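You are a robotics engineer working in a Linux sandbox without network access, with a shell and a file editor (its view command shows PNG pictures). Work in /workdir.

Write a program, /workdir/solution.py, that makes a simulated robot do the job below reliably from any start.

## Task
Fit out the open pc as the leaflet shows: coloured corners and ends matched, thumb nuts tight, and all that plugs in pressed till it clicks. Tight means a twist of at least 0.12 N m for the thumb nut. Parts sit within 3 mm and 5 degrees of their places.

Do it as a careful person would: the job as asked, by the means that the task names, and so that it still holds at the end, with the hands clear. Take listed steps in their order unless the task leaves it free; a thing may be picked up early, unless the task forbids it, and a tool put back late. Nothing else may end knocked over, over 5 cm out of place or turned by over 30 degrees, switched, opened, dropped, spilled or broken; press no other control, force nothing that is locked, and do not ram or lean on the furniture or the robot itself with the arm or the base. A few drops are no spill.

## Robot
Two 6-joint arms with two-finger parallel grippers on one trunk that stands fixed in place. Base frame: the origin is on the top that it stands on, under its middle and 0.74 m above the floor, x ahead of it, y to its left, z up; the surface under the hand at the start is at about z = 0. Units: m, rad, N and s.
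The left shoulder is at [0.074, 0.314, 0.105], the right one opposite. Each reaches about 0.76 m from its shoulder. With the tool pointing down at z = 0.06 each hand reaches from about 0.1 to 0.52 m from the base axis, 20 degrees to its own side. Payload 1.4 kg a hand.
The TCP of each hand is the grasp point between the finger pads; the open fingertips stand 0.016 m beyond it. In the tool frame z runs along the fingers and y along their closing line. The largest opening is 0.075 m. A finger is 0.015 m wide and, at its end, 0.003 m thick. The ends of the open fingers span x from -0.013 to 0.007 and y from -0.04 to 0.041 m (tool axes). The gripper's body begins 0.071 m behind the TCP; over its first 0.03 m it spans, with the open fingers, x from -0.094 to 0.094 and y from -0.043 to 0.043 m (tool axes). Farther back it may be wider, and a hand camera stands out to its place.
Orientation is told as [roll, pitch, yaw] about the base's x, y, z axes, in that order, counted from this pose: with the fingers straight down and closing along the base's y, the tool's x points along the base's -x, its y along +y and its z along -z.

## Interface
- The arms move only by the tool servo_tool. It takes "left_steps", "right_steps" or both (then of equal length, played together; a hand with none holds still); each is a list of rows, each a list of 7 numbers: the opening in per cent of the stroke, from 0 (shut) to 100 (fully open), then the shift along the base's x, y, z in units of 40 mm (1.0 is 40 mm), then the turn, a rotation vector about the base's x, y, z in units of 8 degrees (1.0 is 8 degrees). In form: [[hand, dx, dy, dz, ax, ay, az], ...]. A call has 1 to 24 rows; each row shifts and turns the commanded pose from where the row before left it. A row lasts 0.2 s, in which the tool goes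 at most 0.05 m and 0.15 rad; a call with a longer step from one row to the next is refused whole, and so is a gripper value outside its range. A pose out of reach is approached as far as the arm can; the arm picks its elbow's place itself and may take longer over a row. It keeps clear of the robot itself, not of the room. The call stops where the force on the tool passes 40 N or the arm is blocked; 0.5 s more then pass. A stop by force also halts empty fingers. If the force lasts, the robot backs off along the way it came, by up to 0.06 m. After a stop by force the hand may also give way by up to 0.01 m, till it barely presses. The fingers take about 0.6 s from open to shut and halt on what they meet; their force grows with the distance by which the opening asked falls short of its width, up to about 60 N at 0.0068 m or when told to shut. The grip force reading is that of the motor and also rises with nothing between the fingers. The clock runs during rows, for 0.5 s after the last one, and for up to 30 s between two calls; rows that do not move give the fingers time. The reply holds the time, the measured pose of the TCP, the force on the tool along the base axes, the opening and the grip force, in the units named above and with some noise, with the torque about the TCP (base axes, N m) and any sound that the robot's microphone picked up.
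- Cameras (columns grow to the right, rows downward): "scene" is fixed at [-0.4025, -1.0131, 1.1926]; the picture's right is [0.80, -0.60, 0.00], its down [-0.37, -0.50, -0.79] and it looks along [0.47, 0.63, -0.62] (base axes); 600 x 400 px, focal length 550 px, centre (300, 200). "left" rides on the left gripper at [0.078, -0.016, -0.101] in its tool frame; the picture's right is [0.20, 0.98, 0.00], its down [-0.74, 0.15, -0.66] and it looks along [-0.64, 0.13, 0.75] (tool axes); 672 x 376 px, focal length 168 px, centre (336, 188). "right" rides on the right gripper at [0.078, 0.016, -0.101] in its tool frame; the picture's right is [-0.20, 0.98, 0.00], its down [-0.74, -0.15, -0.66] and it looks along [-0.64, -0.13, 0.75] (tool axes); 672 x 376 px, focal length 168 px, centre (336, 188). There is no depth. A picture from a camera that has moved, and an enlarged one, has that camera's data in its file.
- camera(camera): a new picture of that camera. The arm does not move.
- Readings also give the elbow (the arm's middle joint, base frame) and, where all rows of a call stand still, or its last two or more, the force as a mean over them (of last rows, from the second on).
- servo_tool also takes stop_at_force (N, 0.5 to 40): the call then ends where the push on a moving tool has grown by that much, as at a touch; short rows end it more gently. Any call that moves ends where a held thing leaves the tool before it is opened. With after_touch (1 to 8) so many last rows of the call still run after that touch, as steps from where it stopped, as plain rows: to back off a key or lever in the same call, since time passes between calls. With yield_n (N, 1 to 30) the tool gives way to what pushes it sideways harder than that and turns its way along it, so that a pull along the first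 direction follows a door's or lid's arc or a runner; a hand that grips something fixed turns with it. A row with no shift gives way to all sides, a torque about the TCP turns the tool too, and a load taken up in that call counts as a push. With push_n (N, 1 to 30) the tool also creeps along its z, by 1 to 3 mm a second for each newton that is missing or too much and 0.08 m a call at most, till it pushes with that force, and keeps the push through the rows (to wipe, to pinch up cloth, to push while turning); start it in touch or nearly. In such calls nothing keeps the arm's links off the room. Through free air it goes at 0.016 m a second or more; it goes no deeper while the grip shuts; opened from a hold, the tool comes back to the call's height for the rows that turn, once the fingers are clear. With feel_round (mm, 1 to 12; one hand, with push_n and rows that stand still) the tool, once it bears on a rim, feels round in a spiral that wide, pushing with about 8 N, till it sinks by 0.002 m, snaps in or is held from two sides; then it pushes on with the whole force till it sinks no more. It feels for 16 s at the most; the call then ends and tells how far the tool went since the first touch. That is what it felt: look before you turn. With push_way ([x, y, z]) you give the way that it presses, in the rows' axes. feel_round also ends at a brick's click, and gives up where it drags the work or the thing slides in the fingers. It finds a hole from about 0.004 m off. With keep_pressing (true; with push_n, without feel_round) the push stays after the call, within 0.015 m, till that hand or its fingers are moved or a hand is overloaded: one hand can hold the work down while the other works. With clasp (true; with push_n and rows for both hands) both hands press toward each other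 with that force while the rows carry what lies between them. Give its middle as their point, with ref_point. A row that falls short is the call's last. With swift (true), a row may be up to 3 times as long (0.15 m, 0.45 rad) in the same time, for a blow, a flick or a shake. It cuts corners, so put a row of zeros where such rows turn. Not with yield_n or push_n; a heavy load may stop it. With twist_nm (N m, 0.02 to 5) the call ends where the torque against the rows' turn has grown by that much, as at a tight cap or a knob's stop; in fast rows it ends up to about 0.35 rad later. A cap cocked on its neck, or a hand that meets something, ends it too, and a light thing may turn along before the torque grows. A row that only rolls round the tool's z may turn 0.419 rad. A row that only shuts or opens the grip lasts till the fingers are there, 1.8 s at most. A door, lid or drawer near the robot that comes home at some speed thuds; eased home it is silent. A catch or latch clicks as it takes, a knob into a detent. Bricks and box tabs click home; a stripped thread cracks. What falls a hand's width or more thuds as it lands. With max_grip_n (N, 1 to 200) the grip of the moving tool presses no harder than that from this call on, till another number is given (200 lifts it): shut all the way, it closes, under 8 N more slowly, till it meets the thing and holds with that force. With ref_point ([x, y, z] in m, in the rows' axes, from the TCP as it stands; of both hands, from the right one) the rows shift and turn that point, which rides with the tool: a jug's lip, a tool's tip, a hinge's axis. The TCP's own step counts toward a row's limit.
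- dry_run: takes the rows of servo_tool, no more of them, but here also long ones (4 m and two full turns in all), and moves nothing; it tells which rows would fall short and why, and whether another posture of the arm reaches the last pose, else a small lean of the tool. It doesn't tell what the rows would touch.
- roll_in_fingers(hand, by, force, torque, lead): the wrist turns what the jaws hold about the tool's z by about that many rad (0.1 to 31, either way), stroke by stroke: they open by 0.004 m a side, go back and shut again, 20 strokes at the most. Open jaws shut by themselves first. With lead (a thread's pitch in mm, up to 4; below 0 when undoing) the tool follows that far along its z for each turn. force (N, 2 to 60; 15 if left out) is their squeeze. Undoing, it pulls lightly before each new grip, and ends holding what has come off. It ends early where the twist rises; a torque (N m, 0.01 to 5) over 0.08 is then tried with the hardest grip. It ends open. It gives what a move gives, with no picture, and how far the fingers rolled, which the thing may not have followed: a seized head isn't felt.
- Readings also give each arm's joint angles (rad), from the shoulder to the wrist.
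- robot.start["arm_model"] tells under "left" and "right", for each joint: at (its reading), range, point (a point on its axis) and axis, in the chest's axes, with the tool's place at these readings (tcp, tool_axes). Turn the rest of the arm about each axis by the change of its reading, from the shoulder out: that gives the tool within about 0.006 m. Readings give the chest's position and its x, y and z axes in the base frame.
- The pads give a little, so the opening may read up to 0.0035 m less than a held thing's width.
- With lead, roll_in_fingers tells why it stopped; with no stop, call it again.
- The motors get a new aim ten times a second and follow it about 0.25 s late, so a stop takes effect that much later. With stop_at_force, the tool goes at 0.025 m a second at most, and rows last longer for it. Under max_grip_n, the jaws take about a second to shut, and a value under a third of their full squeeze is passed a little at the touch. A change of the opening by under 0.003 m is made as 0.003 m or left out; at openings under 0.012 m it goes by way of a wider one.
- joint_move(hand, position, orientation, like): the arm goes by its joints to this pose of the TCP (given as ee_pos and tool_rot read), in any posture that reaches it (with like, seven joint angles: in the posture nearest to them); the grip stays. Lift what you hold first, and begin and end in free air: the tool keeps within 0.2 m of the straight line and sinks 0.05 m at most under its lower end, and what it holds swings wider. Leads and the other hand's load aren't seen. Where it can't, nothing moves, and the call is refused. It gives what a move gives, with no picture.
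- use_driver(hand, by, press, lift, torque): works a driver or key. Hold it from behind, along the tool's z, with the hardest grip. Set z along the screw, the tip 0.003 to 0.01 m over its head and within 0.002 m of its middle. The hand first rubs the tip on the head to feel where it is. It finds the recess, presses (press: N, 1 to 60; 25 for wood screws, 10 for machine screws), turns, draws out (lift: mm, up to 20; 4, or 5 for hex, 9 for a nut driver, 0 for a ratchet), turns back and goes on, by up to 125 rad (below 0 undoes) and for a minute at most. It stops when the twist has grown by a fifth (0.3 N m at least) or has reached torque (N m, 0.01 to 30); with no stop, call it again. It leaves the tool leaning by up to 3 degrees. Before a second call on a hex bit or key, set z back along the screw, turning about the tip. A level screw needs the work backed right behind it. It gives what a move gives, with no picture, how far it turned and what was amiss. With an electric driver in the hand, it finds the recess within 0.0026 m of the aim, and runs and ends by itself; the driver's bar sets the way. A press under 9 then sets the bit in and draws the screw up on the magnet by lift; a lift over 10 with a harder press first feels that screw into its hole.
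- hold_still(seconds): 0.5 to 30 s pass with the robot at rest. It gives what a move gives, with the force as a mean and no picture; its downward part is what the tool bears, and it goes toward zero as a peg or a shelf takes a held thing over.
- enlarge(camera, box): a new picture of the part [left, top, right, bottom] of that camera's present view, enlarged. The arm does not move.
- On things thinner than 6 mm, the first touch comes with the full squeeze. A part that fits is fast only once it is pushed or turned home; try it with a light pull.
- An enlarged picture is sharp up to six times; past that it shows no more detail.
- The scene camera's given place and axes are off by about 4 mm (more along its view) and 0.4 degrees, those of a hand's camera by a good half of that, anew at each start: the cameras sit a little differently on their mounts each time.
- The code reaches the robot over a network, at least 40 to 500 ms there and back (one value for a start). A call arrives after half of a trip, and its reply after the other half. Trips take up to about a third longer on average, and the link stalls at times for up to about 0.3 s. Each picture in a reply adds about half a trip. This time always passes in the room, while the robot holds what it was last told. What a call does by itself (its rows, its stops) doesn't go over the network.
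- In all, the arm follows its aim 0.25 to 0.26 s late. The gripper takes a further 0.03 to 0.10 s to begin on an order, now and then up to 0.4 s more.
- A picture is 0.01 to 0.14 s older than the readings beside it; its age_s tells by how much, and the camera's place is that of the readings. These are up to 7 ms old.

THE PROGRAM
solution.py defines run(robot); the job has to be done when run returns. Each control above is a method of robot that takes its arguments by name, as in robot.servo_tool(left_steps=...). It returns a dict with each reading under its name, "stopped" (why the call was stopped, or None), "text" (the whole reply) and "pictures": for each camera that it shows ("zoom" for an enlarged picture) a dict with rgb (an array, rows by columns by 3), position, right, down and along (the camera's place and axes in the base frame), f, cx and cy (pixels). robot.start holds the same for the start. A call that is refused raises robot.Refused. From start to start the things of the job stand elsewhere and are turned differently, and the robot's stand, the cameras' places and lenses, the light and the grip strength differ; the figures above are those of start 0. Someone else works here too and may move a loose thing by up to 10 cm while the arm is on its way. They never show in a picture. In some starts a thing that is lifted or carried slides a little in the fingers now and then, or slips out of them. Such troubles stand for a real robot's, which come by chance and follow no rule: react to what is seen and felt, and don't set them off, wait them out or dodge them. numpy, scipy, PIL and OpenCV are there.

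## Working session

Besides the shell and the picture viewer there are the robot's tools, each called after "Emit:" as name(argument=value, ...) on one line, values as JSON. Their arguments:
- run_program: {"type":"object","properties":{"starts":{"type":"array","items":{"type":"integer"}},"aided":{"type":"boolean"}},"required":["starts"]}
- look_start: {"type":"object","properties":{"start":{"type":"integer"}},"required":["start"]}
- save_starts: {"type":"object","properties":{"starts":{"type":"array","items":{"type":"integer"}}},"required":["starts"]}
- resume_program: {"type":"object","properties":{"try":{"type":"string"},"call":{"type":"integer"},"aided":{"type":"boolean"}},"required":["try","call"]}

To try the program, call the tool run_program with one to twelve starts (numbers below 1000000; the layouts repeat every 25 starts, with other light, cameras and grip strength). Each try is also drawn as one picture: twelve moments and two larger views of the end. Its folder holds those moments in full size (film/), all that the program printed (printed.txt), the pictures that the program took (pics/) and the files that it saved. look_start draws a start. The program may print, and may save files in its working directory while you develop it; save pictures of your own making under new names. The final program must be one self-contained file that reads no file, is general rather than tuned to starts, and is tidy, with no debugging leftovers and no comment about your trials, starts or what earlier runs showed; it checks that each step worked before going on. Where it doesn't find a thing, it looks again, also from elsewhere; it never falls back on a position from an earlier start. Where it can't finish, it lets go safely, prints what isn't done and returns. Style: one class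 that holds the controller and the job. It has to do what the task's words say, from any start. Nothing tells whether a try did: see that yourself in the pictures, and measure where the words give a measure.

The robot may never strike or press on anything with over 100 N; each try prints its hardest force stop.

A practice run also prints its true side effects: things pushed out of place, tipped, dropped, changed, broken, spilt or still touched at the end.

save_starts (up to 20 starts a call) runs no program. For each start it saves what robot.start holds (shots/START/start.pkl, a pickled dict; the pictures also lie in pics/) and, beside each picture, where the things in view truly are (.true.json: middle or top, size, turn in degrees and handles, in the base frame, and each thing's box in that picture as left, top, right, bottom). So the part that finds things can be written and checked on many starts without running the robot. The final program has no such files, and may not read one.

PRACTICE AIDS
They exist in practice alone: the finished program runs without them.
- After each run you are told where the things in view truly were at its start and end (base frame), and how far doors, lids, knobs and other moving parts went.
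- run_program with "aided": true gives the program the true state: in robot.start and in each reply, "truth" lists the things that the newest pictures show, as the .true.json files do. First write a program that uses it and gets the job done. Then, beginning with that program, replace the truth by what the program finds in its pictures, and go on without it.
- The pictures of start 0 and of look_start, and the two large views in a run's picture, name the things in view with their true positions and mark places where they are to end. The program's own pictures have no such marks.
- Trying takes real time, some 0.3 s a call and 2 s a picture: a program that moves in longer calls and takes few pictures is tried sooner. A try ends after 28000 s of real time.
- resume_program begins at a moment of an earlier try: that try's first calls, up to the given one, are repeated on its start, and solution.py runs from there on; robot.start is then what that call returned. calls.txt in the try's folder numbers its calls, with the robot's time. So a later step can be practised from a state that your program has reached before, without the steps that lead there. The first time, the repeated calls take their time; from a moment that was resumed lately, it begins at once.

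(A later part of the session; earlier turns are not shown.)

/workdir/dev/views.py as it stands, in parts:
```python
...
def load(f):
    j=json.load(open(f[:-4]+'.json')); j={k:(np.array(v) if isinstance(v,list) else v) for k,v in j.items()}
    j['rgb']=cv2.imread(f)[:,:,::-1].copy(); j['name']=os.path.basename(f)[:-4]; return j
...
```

```bash
cd /workdir && cat src/e_arm.py src/f_map.py src/g_robot.py
```

```text
# ---------------------------------------------------------------- the arms

JOINT_LOW = np.array([-2.583, -1.536, 0.45, -1.536, 0.3, -2.059])
JOINT_HIGH = np.array([3.019, 2.059, 3.054, 1.536, 2.84, 2.059])
FRICTION = np.array([4, 9, 9, 6, 5, 7]) * 1e-3    # how far each joint trails its command
PLAY = np.array([2, 0.4, 0.2, 0.2, 0.4, 0.3]) * 1e-3    # how far each link trails its motor
SAG = np.array([0, 0, 0, 0.054, 0.054, 0.054])    # rad for each m of lever of the gripper's weight
UPPER_ARM, FOREARM, WRIST = 0.264, (0.245, 0.0, 0.06), 0.074
TCP_FROM_WRIST = np.array([0.044, 0.0, 0.1662])
STROKE = 0.075


def shoulder(side):
    return np.array([0.06, 0.3 * side, 0.105])


def chain(side, joints):
    """The tool's pose at these joint angles, with a point on each joint's axis and that axis."""
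    q = np.moveaxis(joints, -1, 0)
    turn = spin(Z, -side * q[0])
    points = [shoulder(side) + 0 * turn[..., X], shoulder(side) + 0.02 * turn[..., X]]
    axes = [-side * turn[..., Z]] + [turn[..., Y]] * 3
    for angle, link in ((q[1], (0, 0, UPPER_ARM)), (q[2] - math.pi / 2, FOREARM),
                        (q[3] - math.pi / 2, (0, 0, -WRIST))):
        turn = turn @ spin(Y, angle)
        points.append(points[-1] + turn @ link)
    axes.append(side * turn[..., X])
    turn = turn @ spin(X, side * (q[4] - math.pi / 2)) @ spin(Z, side * q[5])
    axes.append(side * turn[..., Z])
    turn = turn @ DOWNWARD
    return Record(tool=pose(turn, points[-1] + turn @ TCP_FROM_WRIST),
                  points=np.stack(points + points[-1:], -2), axes=np.stack(axes, -2))


def unchain(side, tool):
    """The joint angles that give the tool this pose; beyond their limits where it is out of reach."""
    wrist = tool[..., :3, 3] - tool[..., :3, :3] @ TCP_FROM_WRIST - shoulder(side)
    heading = np.arctan2(wrist[..., Y], wrist[..., X])
    turn = spin(Z, -heading) @ tool[..., :3, :3] @ DOWNWARD
    pitch = np.arctan2(turn[..., 0, 2], turn[..., 2, 2])
    lean = -np.arcsin(np.clip(turn[..., 1, 2], -1, 1))
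    roll = np.arctan2(turn[..., 1, 0], turn[..., 1, 1])
    out = length(wrist[..., :2]) - 0.02 + WRIST * np.sin(pitch)
    up = wrist[..., Z] + WRIST * np.cos(pitch)
    lower = length(FOREARM)
    cosine = (out ** 2 + up ** 2 - UPPER_ARM ** 2 - lower ** 2) / (2 * UPPER_ARM * lower)
    bend = np.arccos(np.clip(cosine, -1, 1))
    second = np.arctan2(out, up) - np.arctan2(lower * np.sin(bend), UPPER_ARM + lower * np.cos(bend))
    third = bend + math.atan2(FOREARM[Z], FOREARM[X])
    return np.stack([-side * heading, second, third, pitch + math.pi - second - third,
                     math.pi / 2 + side * lean, side * roll], -1)


def sag(side, joints):
    links = chain(side, joints)
    lever = apply(links.tool, [-0.035, 0, -0.11])[..., None, :] - links.points
    return SAG * (links.axes * np.cross(lever, -UP)).sum(-1)


def leeway(joints):
    """How far the joints are from their nearest limit."""
    return np.minimum(joints - JOINT_LOW, JOINT_HIGH - joints).min(-1)


def read_pose(reply, hand):
    rotation = Rotation.from_euler("xyz", reply[hand + "_tool_rot"]).as_matrix() @ DOWNWARD
    return pose(rotation, reply[hand + "_ee_pos"])


def camera_pose(picture):
    return pose(axes_from(picture["along"], picture["down"]), picture["position"])


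def finger_solids(side, opening):
    """A finger in the tool's axes, from sections of z, far edge, inner face and outer face."""
    sections = [(16, -5.7, 0, 2.4), (-14, -31.8, 0.9, 8.5), (-50, -63.7, 3.2, 23.7), (-62, -94, 3.5, 27),
                (-71, -94, 3.5, 27)]
    rings = [[(x, side * (opening / MM / 2 + y), z) for x in (6.3, far) for y in faces]
             for z, far, *faces in sections]
    return [hull("finger", a + b) for a, b in zip(rings, rings[1:])]


@functools.lru_cache(64)
def fingers_shape(opening):
    return body(finger_solids(1, opening)[:2] + finger_solids(-1, opening)[:2])


def palm_solids(side):
    """The gripper's body, its motor, and the camera on its stalk."""
    y = -18 * side
    stalk = [(x, v + dv, z + dz) for x, v, z in ((-20, 0, -130), (80, y, -116)) for dv, dz in 7 * np.array(SIGNS)]
    return (box("finger", (-94, 7), (-43, 43), (-101, -71)) + rod("finger", -44, 0, [(-200, 32), (-101, 32)], 8)
            + box("finger", (-92, -60), (-20, 20), (-125, -101)) + [hull("finger", stalk)]
            + box("finger", (72, 110), span(y, 17), (-132, -94)))


@functools.lru_cache(64)
def hand_solids(side, opening):
    return finger_solids(1, opening) + finger_solids(-1, opening) + palm_solids(side)


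@functools.lru_cache(2)
def hand_skin(side):
    """Points on the shut hand, how they move as it opens, and how much room each needs around it."""
    groups = [(skin(finger_solids(way, 0)[part], spacing), way, room) for way in (1, -1)
              for part, spacing, room in ((slice(0, 1), 4 * MM, 0), (slice(1, 2), 9 * MM, 2 * MM),
                                          (slice(2, 4), 16 * MM, 5 * MM))]
    groups.append((skin(palm_solids(side), 20 * MM), 0, 8 * MM))
    return Record(points=np.concatenate([g[0] for g in groups]),
                  opens=np.concatenate([np.tile([0, g[1] / 2, 0], (len(g[0]), 1)) for g in groups]),
                  room=np.concatenate([np.full(len(g[0]), g[2]) for g in groups]))


def fixtures_shape():
    """What belongs to the robot and stands on the table: the arms' feet and the camera mast."""
    solids = rod("any", 0, 0, [(0, 50), (75, 50)]) + box("any", (-200, 15), (-25, 25), (0, 600))
    for y in (-300, 300):
        solids += rod("any", 60, y, [(0, 45), (145, 45)]) + box("any", (22, 98), span(y, 102), (0, 6))
    return body(solids)


@functools.lru_cache(4)
def bone_shape(extent):
    return body(rod("any", 0, 0, [(-20, 38), (extent / MM + 20, 38)], 6))


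def arm_scene(links):
    """The arm's links as shapes with poses."""
    return [(bone_shape(round(length(end - start), 3)), pose(axes_from(end - start, [1, 2, 3]), start))
            for start, end in zip(links.points[1:4], links.points[2:5])]

# ---------------------------------------------------------------- room to move

CELL = 2 * MM
MAP_LOW = np.array([-0.2, -0.9])
MAP_SIZE = np.array([510, 950])
GROWTH = np.array([0, 1, 2, 3, 5, 7, 10, 14, 20, 28])
ASIDE = np.r_[0, GROWTH[1:] + GROWTH[:-1]].astype(np.float32) * np.float32(CELL / 2)


def relief(scene, ground):
    """The heights over the table of the ground and the scene, widened by each number of cells in GROWTH."""
    top = np.zeros(MAP_SIZE, np.int16)
    solids = [apply(frame, solid.points) for shape, frame in scene for solid in shape.solids]
    for points in sorted(solids, key=lambda p: p[:, Z].max()):
        cells = np.int32(((points[:, :2] - MAP_LOW) / CELL - 0.5) * 16)[:, ::-1]
        cv2.fillConvexPoly(top, cv2.convexHull(cells.copy()), int(points[:, Z].max() * 1e4), shift=4)
    levels = [np.maximum(top, np.int16(ground * 1e4))]
    for step in np.diff(GROWTH):
        levels.append(cv2.dilate(levels[-1], cv2.getStructuringElement(cv2.MORPH_ELLIPSE, (2 * step + 1,) * 2)))
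    return np.stack(levels, -1)


def room_over(levels, points, steep=1.0):
    """How far points are from the relief, with heights counted steep times; below 0 inside it."""
    cells = np.clip(((points[..., :2] - MAP_LOW) / CELL).astype(int), 0, MAP_SIZE - 1)
    above = points[..., 2:].astype(np.float32) - levels[cells[..., 0], cells[..., 1]] * np.float32(1e-4)
    rise = np.maximum(above, 0) * np.float32(steep)[..., None]
    return np.where(above[..., 0] < 0, above[..., 0], np.sqrt((rise * rise + ASIDE * ASIDE).min(-1)))


def room_beside(solids, points):
    """How far points are from the nearest of these solids, at least."""
    planes = np.concatenate([s.planes for s in solids]).astype(np.float32)
    starts = np.cumsum([0] + [len(s.planes) for s in solids[:-1]])
    heights = planes[:, :3] @ points.reshape(-1, 3).T.astype(np.float32) + planes[:, 3:]
    return np.min([block.max(0) for block in np.split(heights, starts[1:])], 0).reshape(points.shape[:-1])


def room_along(start, end, points):
    """How far points are from the line between start and end."""
    way = end - start
    share = np.clip(((points - start) * way).sum(-1) / (way * way).sum(-1), 0, 1)
    return length(points - start - share[..., None] * way)

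# ---------------------------------------------------------------- the job

class Trouble(Exception):
    """A step did not go as planned."""


class Assembler:
    """Drives both arms, keeps track of the things on the table and fits the parts into the PC."""

    def __init__(self, robot):
        self.robot = robot
        self.random = np.random.default_rng(0)
        self.arms = [Record(name=name, side=side, offsets=np.zeros(6), play=np.zeros(6), load=None, opening=STROKE,
                            joints=unchain(side, read_pose(robot.start, name)), white=None)
                     for name, side in (("left", 1), ("right", -1))]
        self.note(robot.start)
        for arm in self.arms:
            arm.aim = read_pose(robot.start, arm.name)
            arm.given_mount = arm.mount = inverse(arm.aim) @ camera_pose(robot.start["pictures"][arm.name])
        self.stand = np.eye(4)
        self.pc = Record(shape=pc_shape(), pose=None)
        self.things = []
        self.ground = np.zeros(MAP_SIZE, np.float32)
        self.levels = None

    # ------------------------------------------------------------ where the arms are

    def note(self, reply):
        """Takes in the readings of a reply."""
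        for arm in self.arms:
            joints = unchain(arm.side, read_pose(reply, arm.name))
            arm.play = np.clip(arm.play - (joints - arm.joints), -PLAY, PLAY)
            arm.joints = joints
            arm.width = reply[arm.name + "_gripper_width"]
            arm.force = np.array(reply[arm.name + "_wrist_force"])
            arm.torque = np.array(reply[arm.name + "_ft_torque"])
        return reply

    def other(self, arm):
        return self.arms[arm is self.arms[0]]

    def links(self, arm, joints):
        """Where the arm truly is at these readings."""
        joints = joints + arm.offsets
        links = chain(arm.side, joints + sag(arm.side, joints))
        return Record(tool=self.stand @ links.tool, points=apply(self.stand, links.points))

    def tool(self, arm):
        return self.links(arm, arm.joints + arm.play).tool

    def solve(self, arm, tool):
        """The readings at which the tool truly has this pose."""
        joints = unchain(arm.side, inverse(self.stand) @ tool)
        return joints - sag(arm.side, joints) - arm.offsets

    def reach(self, arm, joints):
        return np.minimum(leeway(joints), leeway(joints + arm.offsets))

    def scene(self, without=()):
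        """The shapes and poses of all that is known to rest on the table or in the PC."""
        held = [arm.load.part for arm in self.arms if arm.load]
        return [(thing.shape, thing.pose) for thing in [self.pc] + self.things
                if thing.pose is not None and not any(thing is t for t in [*without, *held])]

    def chart(self, *without):
        self.levels = relief(self.scene(without), self.ground)

    def room(self, arm, joints, opening, load=None, company=True):
        """The least distance of the arm and its load from all else, at each row of joints."""
        links = self.links(arm, joints)
        hand = hand_skin(arm.side)
        points = apply(links.tool, hand.points + hand.opens * opening)
        room = (room_over(self.levels, points, np.where(hand.room > 0, 1, 2.5)) - hand.room).min(-1)
        _, upper, elbow, pitch, wrist, _ = np.moveaxis(links.points[..., None, :], -3, 0)
        limbs = np.concatenate([elbow + k * (pitch - elbow) for k in np.linspace(0, 1, 6)] + [wrist], -2)
        room = np.minimum(room, room_over(self.levels, limbs).min(-1) - 0.04)
        rough = points[..., hand.room > 3 * MM, :]
        if load:
            carried = apply(links.tool @ load.pose, load.part.shape.skin)
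            room = np.minimum(room, room_over(self.levels, carried).min(-1))
            rough = np.concatenate([rough, carried], -2)
        room = np.minimum(room, room_along(upper, elbow, rough).min(-1) - 0.04)
        if company:
            room = np.minimum(room, self.room_from(self.other(arm), np.concatenate([points, rough], -2), limbs))
        return room

    def room_from(self, arm, points, limbs):
        """The least distance of each row of points, and of limbs around them, from this arm."""
        links = self.links(arm, arm.joints)
        joints = np.r_[links.points[1:5], [apply(links.tool, [-0.044, 0, -0.1])]]
        bones = list(zip(joints, joints[1:]))
        room = np.min([room_along(a, b, limbs).min(-1) - 0.09 for a, b in bones]
                      + [room_along(a, b, points[..., ::5, :]).min(-1) - 0.055 for a, b in bones[:3]], 0)
        near = length(points[:, 0] - links.tool[:3, 3]) < 0.35
        if near.any():
            local = apply(inverse(links.tool), points[near])
            beside = room_beside(hand_solids(arm.side, round(arm.width, 3)), local)
            if arm.load:
                beside = np.minimum(beside, room_beside(arm.load.part.shape.bulk, apply(inverse(arm.load.pose), local)))
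            room[near] = np.minimum(room[near], beside.min(-1))
        return room

    # ------------------------------------------------------------ moving

    def send(self, arm, aims, rest=0, **options):
        """Commands these read poses, a row each; gives the reply of the last call."""
        aims = np.concatenate([[arm.aim], aims, np.repeat([aims[-1] if len(aims) else arm.aim], rest, 0)])
        turns = log_rot(aims[1:, :3, :3] @ np.swapaxes(aims[:-1, :3, :3], 1, 2)) / (8 * DEG)
        shifts = np.diff(aims[:, :3, 3], axis=0) / 0.04
        rows = np.c_[np.full(len(turns), arm.opening / STROKE * 100), shifts, turns]
        for first in range(0, len(rows), 24):
            batch = aims[first:first + 25]
            reply = self.note(self.robot.servo_tool(**{arm.name + "_steps": rows[first:first + 24].tolist()}, **options))
            reply["short"] = any("out of reach" in key for key in reply)
            arm.aim = batch[-1]
            if reply["stopped"] or reply["short"]:
                arm.aim = chain(arm.side, arm.joints).tool
                break
        return reply

    def glide(self, arm, waypoints, pace=1.0, rest=0, **options):
        """Moves through these joint angles, easing in and out."""
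        corners = np.r_[[unchain(arm.side, arm.aim)], waypoints]
        dense = np.concatenate([np.linspace(a, b, 20, endpoint=False) for a, b in zip(corners, corners[1:])]
                               + [corners[-1:]])
        tools = chain(arm.side, dense).tool
        steps = gap(tools[:-1], tools[1:])
        effort = np.r_[0, np.cumsum(np.maximum(length(steps[:, :3]) / 0.135, length(steps[:, 3:]) / 0.045) + 1e-9)]
        count = max(1, math.ceil(effort[-1] / pace + min(1.5, effort[-1])))
        speeds = np.minimum(1, np.minimum(np.arange(count) + 0.8, count - np.arange(count) - 0.3) / 2)
        speeds = np.minimum(speeds * effort[-1] / speeds.sum(), 1)
        marks = np.cumsum(speeds)
        if marks[-1] < effort[-1] - 1e-6:
            marks = np.linspace(0, effort[-1], count + 1)[1:]
        joints = np.stack([np.interp(marks, effort, column) for column in dense.T], -1)
        reply = self.send(arm, chain(arm.side, joints).tool, rest, **options)
        if reply["short"] or (reply["stopped"] and not options):
            raise Trouble(f"the {arm.name} arm was held up: {reply['stopped'] or 'out of reach'}")
        return reply

    def anchor(self, arm):
        """Sets the command to where the hand is, in free air, so that it is known from here on."""
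        here = chain(arm.side, arm.joints).tool
        angles = Rotation.from_matrix(here[:3, :3] @ DOWNWARD).as_euler("xyz")
        try:
            self.note(self.robot.joint_move(hand=arm.name, position=here[:3, 3].tolist(), orientation=angles.tolist(),
                                            like=np.insert(arm.joints, 2, 0).tolist()))
            arm.aim = here
        except self.robot.Refused:
            pass

    def route(self, arm, goal):
        """Waypoints from here to these joint angles that keep the arm clear, or None."""
        start, opening = arm.joints, max(arm.opening, arm.width) if not arm.load else arm.width
        ends = self.room(arm, np.array([start, goal]), opening, arm.load)
        tips = chain(arm.side, np.array([start, goal])).tool[:, :3, 3]

        def clear(a, b):
            joints = np.linspace(a, b, int(np.abs((b - a) * [2, 2, 2, 1.5, 1, 0.6]).max() / 0.07) + 3)
            away = length(chain(arm.side, joints).tool[:, None, :3, 3] - tips)
            needed = np.minimum(0.022, (ends - 2 * MM + 0.2 * away).min(1))
            return self.reach(arm, b) > min(0.01, self.reach(arm, goal) - 1e-3) and (
                self.room(arm, joints, opening, arm.load) >= needed).all()

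        if clear(start, goal):
            return [goal]
        lifts = [np.array([0, -up, back, -0.3 * back, 0, 0]) for up, back in ((0.15, 0), (0.3, 0.15), (0.45, 0.4))]
        lifts += [self.random.normal([0, -0.3, 0.1, -0.2, 0, 0], [0.15, 0.2, 0.3, 0.2, 0.2, 0.1]) for _ in range(14)]
        leaving, arriving = [start], [goal]
        for lift in lifts:
            if clear(start, start + lift):
                leaving.append(start + lift)
                for via in arriving:
                    if clear(start + lift, via):
                        return [start + lift, via, goal]
            if self.reach(arm, goal + lift) > 0.01 and clear(goal + lift, goal):
                arriving.append(goal + lift)
                for via in leaving:
                    if clear(via, goal + lift):
                        return [via, goal + lift, goal]
        return None

    def travel(self, arm, goal, rest=0):
        waypoints = self.route(arm, goal)
        if waypoints is None:
            raise Trouble(f"no clear way for the {arm.name} arm")
        self.glide(arm, waypoints, rest=rest)

    def posture(self, arm, heading, radius, height, tilt):
        """Joint angles with the hand at this radius and heading (outward is positive) from its shoulder."""
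        turn = spin(Z, arm.side * heading)
        place = shoulder(arm.side) * [1, 1, 0] + turn @ [radius, 0, height]
        return unchain(arm.side, pose(turn @ spin(Y, -tilt) @ DOWNWARD, place))

    def park(self, arm):
        goal = self.posture(arm, 0.7, 0.18, 0.24, 0.45)
        if np.abs(goal - arm.joints).max() > 0.1:
            self.travel(arm, goal)

    def grip(self, arm, opening, **options):
        arm.opening = float(np.clip(opening, 0, STROKE))
        return self.send(arm, np.zeros((0, 4, 4)), 1, **options)

    # ------------------------------------------------------------ looking

    def picture(self, arm, middle, zoom):
        """An enlarged picture from this hand, around a pixel of its whole view."""
        whole = self.robot.start["pictures"][arm.name]
        size = np.array(whole["rgb"].shape[1::-1])
        half = size / 2 / np.clip(zoom, 1.01, 6)
        middle = np.clip(middle, half + 0.01, size - half - 0.01)
        shot = self.robot.enlarge(camera=arm.name, box=[*(middle - half), *(middle + half)])["pictures"]["zoom"]
        joints = unchain(arm.side, camera_pose(shot) @ inverse(arm.given_mount)) + arm.play
        tool = self.links(arm, joints).tool
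        return Record(arm=arm, joints=joints, tool=tool, pose=tool @ arm.mount, opening=round(arm.width, 4),
                      rgb=cv2.GaussianBlur(np.asarray(shot["rgb"], np.uint8), (0, 0), 0.7), white=arm.white,
                      f=shot["f"], centre=np.array([shot["cx"], shot["cy"]]), size=size)

    def lens(self, arm):
        whole = self.robot.start["pictures"][arm.name]
        return Record(f=whole["f"], centre=np.array([whole["cx"], whole["cy"]]),
                      size=np.array(whole["rgb"].shape[1::-1]))

    def look_at(self, arm, points, spare=0.0):
        """A picture from this hand that holds these points, with some m to spare around them."""
        lens = self.lens(arm)
        local = apply(inverse(self.tool(arm) @ arm.mount), points)
        pixels = np.clip(project(lens, local), 0, lens.size)
        extent = np.ptp(pixels, axis=0) + 2 * spare * lens.f / np.median(local[:, Z])
        return self.picture(arm, (pixels.min(0) + pixels.max(0)) / 2, (lens.size / np.maximum(extent, 1)).min())

    def viewpoints(self, arm, targets, distances):
        """Joint angles, spread at random, from which the hand's camera sees a target past its fingers."""
        count = len(targets)
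        draw = lambda low, high: self.random.uniform(low, high, count)
        heading, rise = draw(-math.pi, math.pi), np.arcsin(draw(0.35, 1))
        ray = -np.stack([np.cos(rise) * np.cos(heading), np.cos(rise) * np.sin(heading), np.sin(rise)], -1)
        in_camera = axes_from([0, -0.55, 1], [0, 1, 0])
        turn = axes_from(ray, self.random.normal(size=(count, 3))) @ in_camera.T
        joints = self.solve(arm, pose(turn, targets - ray * draw(*distances)[:, None]) @ inverse(arm.mount))
        return joints[(self.reach(arm, joints) > 0.08) & (np.abs(joints[:, 4] - math.pi / 2) < 0.8)]
```

```bash
cd /workdir && cat src/h_calib.py exp/s1.py dev/det.py dev/sv.py dev/lib.py
```

```text
    # ------------------------------------------------------------ getting to know the robot and the room

    def wake(self):
        """Lifts both hands away from the table and learns how their cameras sit and see."""
        self.ground = relief([(fixtures_shape(), np.eye(4))], self.ground)[..., 0] * np.float32(1e-4)
        self.chart()
        for arm in self.arms:
            ready = self.posture(arm, 0, 0.24, 0.24, 0.45)
            self.glide(arm, [arm.joints + [0, -0.3, 0.2, 0, 0, 0], ready])
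            self.anchor(arm)
            self.note(self.robot.hold_still(seconds=1.0))
            whole = self.robot.camera(camera=arm.name)["pictures"][arm.name]
            arm.given_mount = arm.mount = inverse(chain(arm.side, arm.joints).tool) @ camera_pose(whole)

    def sweep(self, arm, headings):
        """Pictures of the table from a ring of high postures; they also tell its colour."""
        views = []
        for heading in headings:
            self.travel(arm, self.posture(arm, heading, 0.24, 0.24, 0.45), rest=1)
            views += self.panorama(arm)
        self.park(arm)
        arm.white = table_colour(views)
        return [Record(**{**vars(view), "white": arm.white}) for view in views]

    def panorama(self, arm):
        return [self.picture(arm, self.lens(arm).size * [column, 0.25], 2) for column in (0.28, 0.72)]

    def survey(self, places, stops):
        """Pictures that show these places on the table from several sides."""
        options = []
        for arm in self.arms:
            joints = self.viewpoints(arm, self.random.choice(places, 3000), (0.22, 0.42))[:250]
            options += [(arm, q) for q in joints[self.room(arm, joints, arm.opening, arm.load, False) > 0.03]]
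        eyes = np.array([self.links(arm, joints).tool @ arm.mount for arm, joints in options])
        lens = self.lens(self.arms[0])
        local = apply(inverse(eyes), places)
        pixels = project(lens, local) / lens.size
        framed = (np.abs(pixels[..., 0] - 0.5) < 0.45) & (np.abs(pixels[..., 1] - 0.22) < 0.2)
        sight = eyes[:, None, :3, 3] - places
        worth = framed * np.minimum(1, 0.3 * unit(sight)[..., Z] / np.maximum(local[..., Z], 0.1))
        known = relief(self.scene(), 0 * self.ground)
        for share in (0.1, 0.2, 0.35, 0.5):
            worth *= room_over(known, places + share * sight) >= 0
        need, chosen = np.ones(len(places)), []
        for _ in range(stops):
            best = int(np.argmax(worth @ need))
            chosen.append(options[best])
            need *= 1 - 0.7 * worth[best]
            worth *= np.minimum(1, length(eyes[:, :3, 3] - eyes[best, :3, 3]) / 0.12)[:, None]
        views = []
        for arm in self.arms:
            goals = [joints for owner, joints in chosen if owner is arm]
            if goals:
                self.park(self.other(arm))
                views += [view for _ in self.tour(arm, goals) for view in self.panorama(arm)]
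        return views

    def tour(self, arm, goals):
        """Visits these joint angles, the nearest first, and pauses at each that can be reached."""
        while goals:
            waypoints = self.route(arm, goals.pop(np.abs(np.array(goals) - arm.joints).max(1).argmin()))
            if waypoints:
                self.glide(arm, waypoints, rest=2)
                yield

    def find_pc(self, views):
        """Finds the PC roughly, from its large green board."""
        boards = []
        for view in views:
            tone = tones(view.rgb, view.white)
            green = cv2.morphologyEx(np.uint8((tone[..., 1] < -0.25) & (tone[..., 2] < -0.12)), cv2.MORPH_CLOSE,
                                     np.ones((7, 7)))
            rows, columns = np.nonzero(green[::4, ::4])
            boards.append(on_level(view, 4.0 * np.c_[columns, rows], 0.012))
        cells = np.int32((np.concatenate(boards)[:, :2] - MAP_LOW) / 0.01)
        cells = cells[(cells >= 0).all(1) & (cells < MAP_SIZE // 5).all(1)]
        seen = np.zeros(MAP_SIZE // 5, np.float32)
        seen[cells[:, 0], cells[:, 1]] = 1
        crowd = cv2.GaussianBlur(cv2.blur(seen, (19, 19)), (0, 0), 2)
        middle = np.r_[MAP_LOW + (np.array(np.unravel_index(crowd.argmax(), crowd.shape)) + 0.5) * 0.01, 0]
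        best = Record(found=0)
        for heading in (0, 0.2, -0.2, 0.4, -0.4, 0.6, -0.6):
            guess = pose(spin(Z, heading), middle - spin(Z, heading) @ [0, 0.04, 0])
            for view in sorted(views, key=lambda v: -shown(v, apply(guess, self.pc.shape.skin)))[:3]:
                result = fit([view], self.pc.shape, guess, doubt(3, 14), self.fingers(view), rounds=5)
                best = max(best, result, key=lambda r: r.found)
            if best.found > 0.3:
                self.pc.pose = pose(spin(Z, math.atan2(best.pose[1, 0], best.pose[0, 0])), best.pose[:3, 3] * [1, 1, 0])
                return
        raise Trouble("the PC was not found")

    def fingers(self, view):
        return [(fingers_shape(view.opening), view.tool)]

    def calibrate(self):
        """Looks at the PC from all round to learn how far the readings are off."""
        unknown = box("any", (-400, 500), (-1500, 1500), (0, 90)) + box("any", (125, 500), (-1500, 1500), (0, 300))
        self.levels = relief([(body(unknown), self.pc.pose)], self.ground)
        sightings, tips = [], []
        for arm in self.arms:
            distance = length(self.pc.pose[:3, 3] - shoulder(arm.side))
            options = self.viewpoints(arm, np.tile(self.pc.pose[:3, 3], (4000, 1)), (0.18, max(0.3, distance - 0.1)))[:200]
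            options = options[self.room(arm, options, arm.opening) > 0.03]
            chosen = [options[0]]
            while len(chosen) < 10:
                spread = length((options[:, None] - np.array(chosen)) * [2.5, 2, 1.5, 1.5, 1.5, 0.6]).min(1)
                chosen.append(options[spread.argmax()])
            for _ in self.tour(arm, chosen):
                view = self.look_at(arm, apply(self.pc.pose, 0.8 * self.pc.shape.skin))
                result = fit([view], self.pc.shape, self.pc.pose, doubt(2.5, 10), self.fingers(view), 6, 700)
                if result.found > 0.25:
                    sightings.append((view, inverse(view.pose) @ result.pose, result.information))
                if len(chosen) % 3 == 0:
                    tips.append(self.look_at(arm, apply(self.tool(arm), [[0, y, 0] for y in (-0.045, 0.045)]), 0.012))
                if len(sightings) > 1:
                    self.adjust(sightings, tips if not chosen else [])
            self.park(arm)
        self.adjust(sightings, tips)
        if min(sum(view.arm is arm for view, *_ in sightings) for arm in self.arms) < 5:
            raise Trouble("the PC could not be seen well enough")

    def adjust(self, sightings, tips):
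        """Fits the stand's lean, the PC's place, the joints' offsets and the cameras' mounts to what was seen."""
        mounts = []
        for arm in self.arms:
            own = [Record(**{**vars(view), "pose": arm.given_mount}) for view in tips if view.arm is arm]
            result = fit(own, fingers_shape(round(arm.width, 4)), np.eye(4), doubt(0.3, 2.5), rounds=5)
            if result.found > 0.2:
                mounts.append((arm, inverse(arm.given_mount) @ result.pose, root(result.information, doubt(0.3, 0.3))))
        weights = [root(information, doubt(0.05, 0.25)) for *_, information in sightings]
        start = self.pc.pose
        spreads = np.r_[0.015, 0.015, 0.004, 0.1, 0.05, 0.05, np.tile([0.04] * 6 + [0.004] * 3 + [0.0025] * 3, 2)]

        def misfit(values):
            self.stand = pose(exp_rot([*values[:2], 0]), [0, 0, values[2]])
            self.pc.pose = start @ pose(spin(Z, values[3]), [*values[4:6], 0])
            out = [values / spreads]
            for arm, own in zip(self.arms, values[6:].reshape(2, 12)):
                arm.offsets, arm.mount = own[:6], nudged(arm.given_mount, own[6:])
                mine = [k for k, (view, *_) in enumerate(sightings) if view.arm is arm]
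                if mine:
                    tools = self.links(arm, np.array([sightings[k][0].joints for k in mine])).tool
                    steps = gap(tools @ arm.mount @ np.array([sightings[k][1] for k in mine]), self.pc.pose)
                    out += [weights[k] @ step for k, step in zip(mine, steps)]
            return np.concatenate(out + [weight @ gap(arm.mount @ seen, np.eye(4)) for arm, seen, weight in mounts])

        self.misfit = misfit(least_squares(misfit, 0 * spreads, x_scale=spreads, loss="soft_l1", f_scale=3, max_nfev=30).x)


def run(robot):
    import pickle,time
    a=Assembler(robot); log=[]; truth={}
    pic=a.picture
    def picture(arm,m,z):
        v=pic(arm,m,z); log.append(v); v.tag=a.tag; return v
    a.picture=picture
    en=robot.enlarge
    class R:
        def __getattr__(s,k): return getattr(robot,k)
        def enlarge(s,**k):
            r=en(**k)
            for t in (r.get('truth') or []):
                for kk in [kk for kk in truth if kk[0]==t['name'] and np.linalg.norm(np.subtract(kk[1],t['centre']))<0.01]: del truth[kk]
                truth[(t['name'],tuple(t['centre']))]=t
            return r
    a.robot=R()
    try:
        a.tag='first'; a.wake(); views=[v for arm in a.arms for v in a.sweep(arm,(0.6,-0.1,-0.8))]
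        a.find_pc(views); a.tag='calib'; a.calibrate()
        print('pc',a.pc.pose[:2,3].round(4),round(math.degrees(a.pc.pose[1,0]),2),'stand',(gap(np.eye(4),a.stand)*1e3).round(1),'rms',a.misfit[30:].std().round(2),len(a.misfit))
        keep=(body(box('any',(125,500),(-1000,1000),(0,300))),a.pc.pose)
        P=np.array([(x,a.pc.pose[1,3]+y,0) for x in np.arange(0.02,0.7,0.03) for y in np.arange(-0.48,0.49,0.03)])
        l=apply(inverse(a.pc.pose),P); P=P[~((np.abs(l[:,0])<.11)&(np.abs(l[:,1])<.14))&~((l[:,0]>.19)&(np.abs(l[:,1])<.15))]
        a.tag='survey'; a.survey(P,12)
        a.tag='close'; a.levels=relief([keep,(body(box('any',(-400,500),(-1000,1000),(0,80))),a.pc.pose)],a.ground); done=set()
        for (n,c),t in sorted(truth.items(),key=lambda kv:kv[0][1][1]):
            if 'key' in n or 'pad' in n or n=='open pc' or n in done or ('nut' in n and c[0]<0.2): continue
            done.add(n); arm=a.arms[c[1]<0]; a.park(a.other(arm))
            o=a.viewpoints(arm,np.tile(c,(5000,1)),(0.16,0.28))[:200]; o=o[a.room(arm,o,arm.opening)>0.02]
            if len(o)<3: continue
            eye=(a.links(arm,o).tool@arm.mount)[:,:3,3]; ch=[int(np.abs(o-arm.joints).max(1).argmin())]
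            for k in range(1): ch.append(int(length(eye[:,None]-eye[ch]).min(1).argmax()))
            for k in ch:
                if a.route(arm,o[k]) is None: continue
                a.travel(arm,o[k],rest=2); a.tag='close '+n; a.look_at(arm,np.array([c]),length(np.array(t['size']))/2+0.006)
    finally:
        out=[]
        for v in log:
            tool=a.links(v.arm,v.joints).tool; out.append(dict(tag=v.tag,hand=v.arm.name,joints=v.joints,tool=tool,pose=tool@v.arm.mount,opening=v.opening,white=v.arm.white))
        pickle.dump(dict(views=out,truth=list(truth.values()),pc=a.pc.pose,stand=a.stand,arms=[(arm.offsets,arm.mount,arm.given_mount) for arm in a.arms]),open('log.pkl','wb'))
exec(open('/workdir/dev/sv.py').read())
import time
I=np.eye(3)[None]
def K(shape,marks,heights=(0,),leans=0,rests=I,count=1,swing=math.pi): return Record(swing=swing,shape=shape,marks=marks,heights=heights,leans=leans,rests=np.array(rests),count=count)
FL=[np.eye(3),spin(Y,-90*DEG),spin(Y,-90*DEG)]
KINDS={'leaflet':K(leaflet_shape(),['paper'],count=2,swing=.3),'slotted foam holder':K(rack_shape(),['pink']),'pegged foam holder':K(mat_shape(),['pink']),
'memory module':K(memory_shape(),['red'],(11,),count=2),'disk drive':K(drive_shape(),['yellow'],(8,),count=2),
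'red cooler fan':K(cooler_fan_shape(),['red'],(0,8)),'small heat sink':K(small_sink_shape(),['blue'],(0,8)),'white case fan':K(case_fan_shape(),['black'],(8,)),
'processor':K(processor_shape(),['yellow'],(20,)),'large heat sink':K(large_sink_shape(),['metal'],(0,)),'power supply':K(supply_shape(),['slate','black']),
'graphics card':K(graphics_shape(),['black','purple','yellow'],(0,10),1,FL),'network card':K(network_shape(),['green'],(0,10),1,FL),
'thumb nut':K(nut_shape(),['yellow'],(0,0,8),1,[spin(Y,83*DEG)],4)}
def prep(r):
    L=run_(r); vs=[getview(d) for d in L['views'] if d['tag'] in('survey','near','far')]
    vs+=[getview(d) for d in L['views'] if d['tag'] in('first',)]
    def links(k,q):
        side=1-2*k; q=q+L['arms'][k][0]; c=chain(side,q+sag(side,q)); return Record(points=apply(L['stand'],c.points))
    def parked(k):
        side=1-2*k; turn=spin(Z,side*.7); return unchain(side,pose(turn@spin(Y,-.45)@DOWNWARD,shoulder(side)*[1,1,0]+turn@[.18,0,.24]))
    sk=[sketch(v) for v in vs]; pc=pc_shape(); fx=fixtures_shape()
    for v,s in zip(vs,sk): cover(s,[(pc,L['pc']),(fingers_shape(v.opening),v.tool),(fx,np.eye(4))]+[x for k in (0,1) for x in arm_scene(links(k,v.joints if HANDS[k]==v.hand else parked(k)))[:1 if HANDS[k]==v.hand else 3]])
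    return L,vs,sk
if __name__=='__main__':
  for r in [r for r in RUNS if r.split('start')[1] in sys.argv[1].split(',')]:
    t0=time.time(); L,vs,sk=prep(r); rnd=np.random.default_rng(0); print('==',r[-8:],len(vs),round(time.time()-t0,1)); known=[]
    def allowed(p):
        l=apply(inverse(L['pc']),p); return (p[:,0]>0)&(np.hypot(p[:,0]-.06,np.abs(p[:,1])-.3)<.65)&(p[:,0]<.69)&(np.abs(l[:,1])<.5)&~((np.abs(l[:,0])<.11)&(np.abs(l[:,1])<.14))
    for n,k in KINDS.items():
        if len(sys.argv)>2 and not any(a in n for a in sys.argv[2:]): continue
        t0=time.time(); out=[]; T=np.array([apply(L['W'],t['centre']) for t in L['truth'] if t['name']==n]+[[9,9,9]]); got=[]
        ok=allowed if n!='leaflet' else lambda p:(p[:,0]>.4)&(p[:,0]<.85)&(p[:,1]<L['pc'][1,3]+.25)&(p[:,1]>L['pc'][1,3]-.9)
        for rep in range(k.count+1):
            F,S=search(sk,k,k.rests,lambda p:ok(p)&(length(p[:,None]-np.array(got+[[9,9,9]])).min(1)>(.3 if n=='leaflet' else .02)),rnd)
            if not len(F): break
            if rep==0 and n!='leaflet':
                for t in [t for t in L['truth'] if t['name']==n][:1]:
                    c=np.array([tpose(L,t,k.shape,dy,R) for dy in (0,90,180,270) for R in k.rests]); c=np.concatenate([shifted(c,rnd.normal(size=3)*[.003,.003,.001]) for _ in range(40)]); out.append('[%.2f]'%resemblance(sk,k.shape,c).max())
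            f,s=F[0],S[0]; m=apply(f,k.shape.middle); got.append(m); e=length(T-m).min()
            out.append('%.2f(%s)'%(s,'%.0f'%(e*1e3) if e<.03 else '%.3f,%.3f,%.0f'%(f[0,3],f[1,3],math.atan2(f[1,0],f[0,0])/DEG)))
            if rep<k.count and s>.12: known.append((k.shape,f)); [cover(v,[(k.shape,f)]) for v in sk] if 'holder' not in n else 0
        print('%-20s %.1fs'%(n,time.time()-t0),*out)
    ims=[]
    for v in vs[:16]:
        im=None
        for i in range(len(known)): im=draw(v,[known[i]]+known[:i]+known[i+1:],1500,im)
        ims.append(cv2.dilate(im,np.ones((1,1)))[::-1,::-1])
    grid(ims,4,'/tmp/b.png',.6)
exec(open('/workdir/dev/lib.py').read())
def loadrun(run):
    L=pickle.load(open(run+'/log.pkl','rb'))
    fs=sorted(glob.glob(run+'/pics/*_zoom.png'),key=lambda f:int(os.path.basename(f).split('_')[0]))
    assert len(fs)==len(L['views']),(len(fs),len(L['views']))
    for f,v in zip(fs,L['views']): v['file']=f
    return L
def getview(d):
    p=VW.load(d['file']); v=mkview(p,d['pose'],d['white']); v.tool=d['tool']; v.opening=d['opening']; v.tag=d['tag']; v.hand=d['hand']; v.joints=d['joints']; v.rgb=v.rgb.astype(np.uint8)
    return v
RUNS=[r for r in sorted(glob.glob('/workdir/runs/01[2-5]_start*')) if os.path.exists(r+'/log.pkl') and r[-10:]!='013_start1']
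def up(v,g=.75): return (255*(v.raw/255.)**g).astype(np.uint8)[::-1,::-1]
_L={}
def run_(r):
    if r not in _L:
        L=loadrun(r); T=([t for t in L['truth'] if t['name']=='open pc']+[dict(yaw=-90,centre=[.368,round((L['pc'][1,3]-.368*L['pc'][1,0]-.02)/.05)*.05+.02])])[0]
        L['W']=L['pc']@inverse(pose(spin(Z,(T['yaw']+90)*DEG),[*T['centre'][:2],0])); _L[r]=L
        for h in HANDS:
            w=table_colour([getview(d) for d in L['views'] if d['tag']=='first' and d['hand']==h])
            for d in L['views']:
                if d['hand']==h: d['white']=w
    return _L[r]
def tpose(L,t,sh,dyaw,rest=np.eye(3)):
    return L['W']@pose(spin(Z,(t['yaw']+dyaw)*DEG)@rest,t['centre'])@pose(np.eye(3),-sh.middle)
def gather(name,sh,dyaws,rest=np.eye(3),tilt=0,tags=('close',),minf=.25,most=14,per=4,z=None,minshown=.6):
    items=[]
    for r in RUNS:
        L=run_(r); k=0
        for t in L['truth']:
            if t['name']!=name or t['tilt']!=tilt or (z and abs(t['centre'][2]-z)>.0015): continue
            for d in L['views']:
                if not any(d['tag'].startswith(g) for g in tags) or (d['tag'].startswith('close') and 'close' in tags and name not in d['tag'] and len(tags)==1) or k>=per: continue
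                j=json.load(open(d['file'][:-4]+'.json')); v0=Record(f=j['f'],centre=np.array([j['cx'],j['cy']]),size=np.array([672,376]),pose=d['pose'])
                if shown(v0,apply(tpose(L,t,sh,dyaws[0],rest),sh.skin))<minshown: continue
                v=getview(d); fg=[(fingers_shape(v.opening),v.tool)]
                best=None
                for dy in dyaws:
                    M=tpose(L,t,sh,dy,rest); s=np.abs(M[2,:3])
                    sp=np.diag(np.r_[(0.7+1.5*s)*DEG,(5-3.5*s)*MM]**2)
                    q=fit([v],sh,M,sp,fg,rounds=5); q.M=M
                    if best is None or q.found>best.found: best=q
                if best.found>minf: items.append(Record(views=[v],pose=best.pose,guess=best.M,spread=sp,others=fg,found=best.found)); k+=1
    items.sort(key=lambda i:-i.found); print(name,len(items),[round(i.found,2) for i in items[:most]])
    return items[:most]
def showitems(items,n=8,name='/tmp/b.png',sc=.6): grid([draw(i.views[0],[(i.shape,i.pose)],spacing=2)[::-1,::-1] for i in items[:n]],4,name,sc)
import glob,sys,pickle,json,os
for f in sorted(glob.glob('/workdir/src/[a-f]_*.py')): exec(compile(open(f).read(),f,'exec'))
rot_x,rot_y,rot_z=[functools.partial(spin,k) for k in range(3)]; HANDS=('left','right')
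sys.path.insert(0,'/workdir/dev')
import views as VW
np.set_printoptions(precision=2,suppress=True,linewidth=170)
def mkview(p,C=None,white=None):
    rgb=p['rgb'].astype(np.float32)
    return Record(rgb=cv2.GaussianBlur(rgb,(0,0),0.7),raw=p['rgb'],f=p['f'],centre=np.array([p['cx'],p['cy']]),size=np.array(rgb.shape[1::-1]),pose=VW.cam(p) if C is None else C,white=np.array([125,128,135.]) if white is None else np.array(white,float),name=p.get('name'))
def draw(view,scene,most=3000,im=None,gamma=0.7,spacing=3):
    im=(255*(view.raw/255.)**gamma).astype(np.uint8) if im is None else im
    sc=[(s,inverse(view.pose)@f) for s,f in scene]
    m=outline(view,sc,most,spacing)
    for p in m.pixels: im[int(p[1]),int(p[0])]=(255,0,255)
    return im
def sig(r,t): return np.diag(np.r_[np.ones(3)*r*DEG,np.ones(3)*t*MM]**2)
def fitdims(make,items,iters=4,reach=8,verbose=True,s0=1.5,fixpose=False):
    """items: list of [views, pose, others]; fits plane offsets + poses; prints suggested boxes"""
    shape=make()
    base=[s for s in shape.solids]; 
    # parameters per solid: scale/shift in the 3 axes (6 numbers: lo/hi offsets)
    lo=np.array([s.points.min(0) for s in base]); hi=np.array([s.points.max(0) for s in base]); lo0,hi0=lo.copy(),hi.copy()
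    for it in range(iters):
        sol=[hull(PAINT_NAMES[s.paint],(lo[k]+(s.points-lo0[k])/(hi0[k]-lo0[k])*(hi[k]-lo[k]))/MM) for k,s in enumerate(base)]
        shape=body(sol); S=len(sol); N=6*S+6*len(items); J=[];O=[];Mr=[]
        for n,(vs,P,others) in enumerate(items):
            for v in vs:
                sc=[(s,inverse(v.pose)@f) for s,f in [(shape,P)]+list(others)]
                m=outline(v,sc,4000,4)
                if len(m.edge)<3: continue
                mo=edge_motion(v,sc[0][1],m); o,me=find_edges(v,m,reach if it<2 else 5,4)
                k=shape.owner[m.edge]; t=(m.local-lo[k])/(hi[k]-lo[k]); j=np.zeros((len(k),N)); r=np.arange(len(k))
                for a in range(3): j[r,6*k+a]=mo[:,3+a]*(1-t[:,a]); j[r,6*k+3+a]=mo[:,3+a]*t[:,a]
                j[:,6*S+6*n:6*S+6*n+6]=mo; J.append(j);O.append(o);Mr.append(me)
        J=np.vstack(J);O=np.vstack(O);Mr=np.vstack(Mr)
        pr=np.r_[np.ones(6*S)/(s0*MM)**2*10,np.tile(1/np.diag(sig(3,5))*(1e8 if fixpose else 1),len(items))]; drift=np.r_[np.c_[lo-lo0,hi-hi0].ravel(),np.zeros(6*len(items))]
        x=np.zeros(N); w=3.0 if it<2 else 1.5
        for _ in range(8):
            miss=O-(J@x)[:,None]; pull=Mr*np.exp(-.5*(miss/w)**2); tot=pull.sum(1)+.12
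            H=(J.T*(pull.sum(1)/tot/w**2))@J; x+=np.linalg.solve(H+np.diag(pr),J.T@((pull*miss).sum(1)/tot/w**2)-pr*(x+drift)); w=max(.8*w,1)
        d=x[:6*S].reshape(S,6); lo+=d[:,:3]; hi+=d[:,3:]; hi=np.maximum(hi,lo+0.1*MM)
        for n,itm in enumerate(items): itm[1]=nudged(itm[1],x[6*S+6*n:6*S+6*n+6])
    info=np.diag(H)[:6*S].reshape(S,6); print('found',(Mr*np.exp(-.5*(miss/1.5)**2)).max(1).mean())
    if verbose:
      for k,s in enumerate(base):
        f=lambda a,b,c: ('%.1f'%(a/MM)+('[%+.1f]'%((a-b)/MM) if abs(a-b)>.25*MM else '')) if c>1/(0.2*MM)**2 else '?'
        print(k,PAINT_NAMES[s.paint],' '.join('(%s,%s)'%(f(lo[k,a],lo0[k,a],info[k,a]),f(hi[k,a],hi0[k,a],info[k,3+a])) for a in range(3)))
    return shape
def fitparams(make,x0,items,iters=6,reach=10,s0=1.5,verbose=True):
    """make(x,item)->shape; items: Records with views,pose,others,spread(6x6),guess"""
    names=list(x0); x=np.array([x0[k] for k in names],float); xs=x.copy(); n=len(x)
    for it in range(iters):
        J=[];O=[];Mr=[]; N=n+6*len(items); cache={}
        for m,I in enumerate(items):
            key=getattr(I,'key',None)
            if key not in cache:
                sh=make(Record(**dict(zip(names,x))),I)
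                def ends(xx):
                    s2=make(Record(**dict(zip(names,xx))),I); return np.concatenate([b.points[a.edges[:,:2]] for a,b in zip(sh.solids,s2.solids)])
                cache[key]=sh,np.array([(ends(x+0.01*np.eye(n)[k])-sh.ends)/0.01 for k in range(n)])
            sh,dE=cache[key]; I.shape=sh
            for v in I.views:
                sc=[(s,inverse(v.pose)@f) for s,f in [(sh,I.pose)]+list(I.others)]
                mk=outline(v,sc,1500,4)
                if len(mk.edge)<3: continue
                mo=edge_motion(v,sc[0][1],mk); o,me=find_edges(v,mk,reach if it<iters-3 else 5,4)
                E=sh.ends[mk.edge]; t=(np.linalg.norm(mk.local-E[:,0],axis=1)/np.linalg.norm(E[:,1]-E[:,0],axis=1))[:,None]
                j=np.zeros((len(t),N)); j[:,:n]=np.einsum('knj,nj->nk',dE[:,mk.edge,0]*(1-t)+dE[:,mk.edge,1]*t,mo[:,3:]); j[:,n+6*m:n+6*m+6]=mo; J.append(j);O.append(o);Mr.append(me)
        J=np.vstack(J);O=np.vstack(O);Mr=np.vstack(Mr)
        pr=np.r_[np.ones(n)/s0**2,np.concatenate([1/np.diag(I.spread) for I in items])]*10; drift=np.r_[x-xs,np.concatenate([gap(I.guess,I.pose) for I in items])]
        d=np.zeros(N); w=reach/2.5 if it<iters-3 else 1.5
        for _ in range(10):
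            miss=O-(J@d)[:,None]; pull=Mr*np.exp(-.5*(miss/w)**2); tot=pull.sum(1)+.12
            H=(J.T*(pull.sum(1)/tot/w**2))@J; d+=np.linalg.solve(H+np.diag(pr),J.T@((pull*miss).sum(1)/tot/w**2)-pr*(d+drift)); w=max(.8*w,1)
        x+=d[:n]
        for m,I in enumerate(items): I.pose=nudged(I.pose,d[n+6*m:n+6*m+6])
    sd=np.sqrt(np.diag(np.linalg.inv(H+np.diag(pr)))[:n]*10)
    if verbose: print('found %.2f'%(Mr*np.exp(-.5*(miss/1.5)**2)).max(1).mean(),', '.join('%s=%.1f%s'%(k,a,'' if s<.3 else '(±%.1f)'%s) for k,a,s in zip(names,x,sd)))
    return dict(zip(names,x))
def grid(ims,cols=3,name='/tmp/a.png',sc=1):
    ims=list(ims)
    while len(ims)%cols: ims.append(0*ims[0])
    im=np.vstack([np.hstack(ims[i:i+cols]) for i in range(0,len(ims),cols)])
    VW.show(name,im if sc==1 else cv2.resize(im,None,fx=sc,fy=sc,interpolation=cv2.INTER_AREA))
```

View /workdir/start0/pics/000_scene.png

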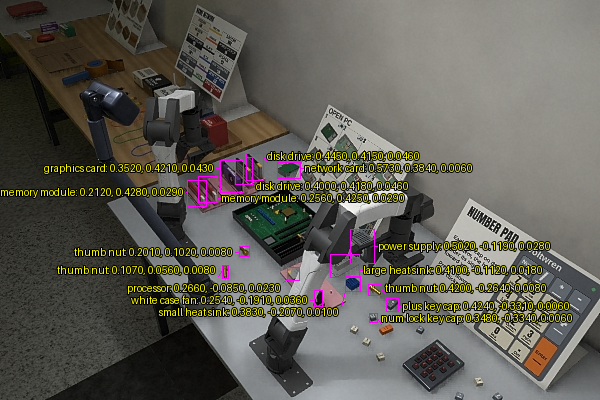

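```bash
cd /workdir && ls runs shots shots/0 shots/0/pics && python3 -c "
import json
d=json.load(open('shots/0/pics/000_scene.true.json')) if __import__('os').path.exists('shots/0/pics/000_scene.true.json') else None
print(json.dumps(d)[:3500])"
```

```text
runs:
002_start1
003_start0
004_start0
005_start0
006_start0
007_start0
008_start0
009_start0
009_start2
009_start5
010_start13
010_start6
010_start8
011_start8
012_start14
013_start0
013_start1
013_start12
013_start18
013_start3
013_start8

shots:
0
1
10
11
12
13
14
15
16
17
18
19
2
3
4
5
6
7
8
9

shots/0:
pics
start.pkl

shots/0/pics:
000_left.json
000_left.png
000_left.true.json
000_right.json
000_right.png
000_right.true.json
000_scene.json
000_scene.png
000_scene.true.json
{"time_s": 0.0, "things": [{"name": "processor", "centre": [0.266, -0.085, 0.023], "size": [0.038, 0.038, 0.005], "yaw": -94.0, "tilt": 0, "foot_top_z": [0.02, 0.025], "box": [287, 267, 299, 280]}, {"name": "large heat sink", "centre": [0.41, -0.112, 0.018], "size": [0.09, 0.09, 0.035], "yaw": -90.0, "tilt": 0, "foot_top_z": [0.0, 0.035], "box": [330, 254, 359, 277]}, {"name": "white case fan", "centre": [0.254, -0.191, 0.036], "size": [0.056, 0.056, 0.015], "yaw": -94.0, "tilt": 90, "foot_top_z": [0.008, 0.064], "box": [314, 290, 322, 306]}, {"name": "power supply", "centre": [0.502, -0.119, 0.028], "size": [0.05, 0.085, 0.055], "yaw": -2.0, "tilt": 0, "foot_top_z": [0.0, 0.055], "box": [350, 229, 374, 263]}, {"name": "thumb nut", "centre": [0.201, 0.102, 0.008], "size": [0.017, 0.017, 0.038], "yaw": 88.0, "tilt": 83, "foot_top_z": [-0.003, 0.018], "box": [239, 246, 249, 256]}, {"name": "thumb nut", "centre": [0.42, -0.264, 0.008], "size": [0.017, 0.017, 0.038], "yaw": -79.0, "tilt": 83, "foot_top_z": [-0.003, 0.018], "box": [368, 284, 381,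 295]}, {"name": "thumb nut", "centre": [0.107, 0.056, 0.008], "size": [0.017, 0.017, 0.038], "yaw": -118.0, "tilt": 83, "foot_top_z": [-0.003, 0.018], "box": [222, 265, 228, 278]}, {"name": "small heat sink", "centre": [0.383, -0.207, 0.01], "size": [0.03, 0.03, 0.02], "yaw": -91.0, "tilt": 0, "foot_top_z": [0.0, 0.02], "box": [345, 276, 360, 291]}, {"name": "memory module", "centre": [0.212, 0.428, 0.029], "size": [0.132, 0.007, 0.036], "yaw": -93.0, "tilt": 0, "foot_top_z": [0.011, 0.047], "box": [187, 180, 206, 206]}, {"name": "memory module", "centre": [0.256, 0.425, 0.029], "size": [0.132, 0.007, 0.036], "yaw": -93.0, "tilt": 0, "foot_top_z": [0.011, 0.047], "box": [198, 176, 217, 202]}, {"name": "graphics card", "centre": [0.352, 0.421, 0.043], "size": [0.133, 0.018, 0.065], "yaw": -93.0, "tilt": 0, "foot_top_z": [0.01, 0.075], "box": [220, 160, 243, 192]}, {"name": "network card", "centre": [0.573, 0.384, 0.006], "size": [0.076, 0.018, 0.057], "yaw": 8.0, "tilt": 90, "foot_top_z": [-0.006, 0.018], "box": [277, 162, 300, 178]}, {"name": "disk drive", "centre": [0.4, 0.418, 0.046], "size": [0.1, 0.01, 0.075], "yaw": -93.0, "tilt": 0, "foot_top_z": [0.009, 0.083], "box": [235, 157, 252, 184]}, {"name": "disk drive", "centre": [0.445, 0.415, 0.046], "size": [0.1, 0.01, 0.075], "yaw": -93.0, "tilt": 0, "foot_top_z": [0.009, 0.083], "box": [246, 153, 263, 180]}, {"name": "plus key cap", "centre": [0.424, -0.331, 0.006], "size": [0.018, 0.037, 0.012], "yaw": -82.0, "tilt": 0, "foot_top_z": [0.0, 0.012], "box": [386, 298, 398, 311]}, {"name": "num lock key cap", "centre": [0.348, -0.334, 0.006], "size": [0.018, 0.018, 0.012], "yaw": -108.0, "tilt": 0, "foot_top_z": [0.0, 0.012], "box": [369, 313, 377, 322]}]}
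```

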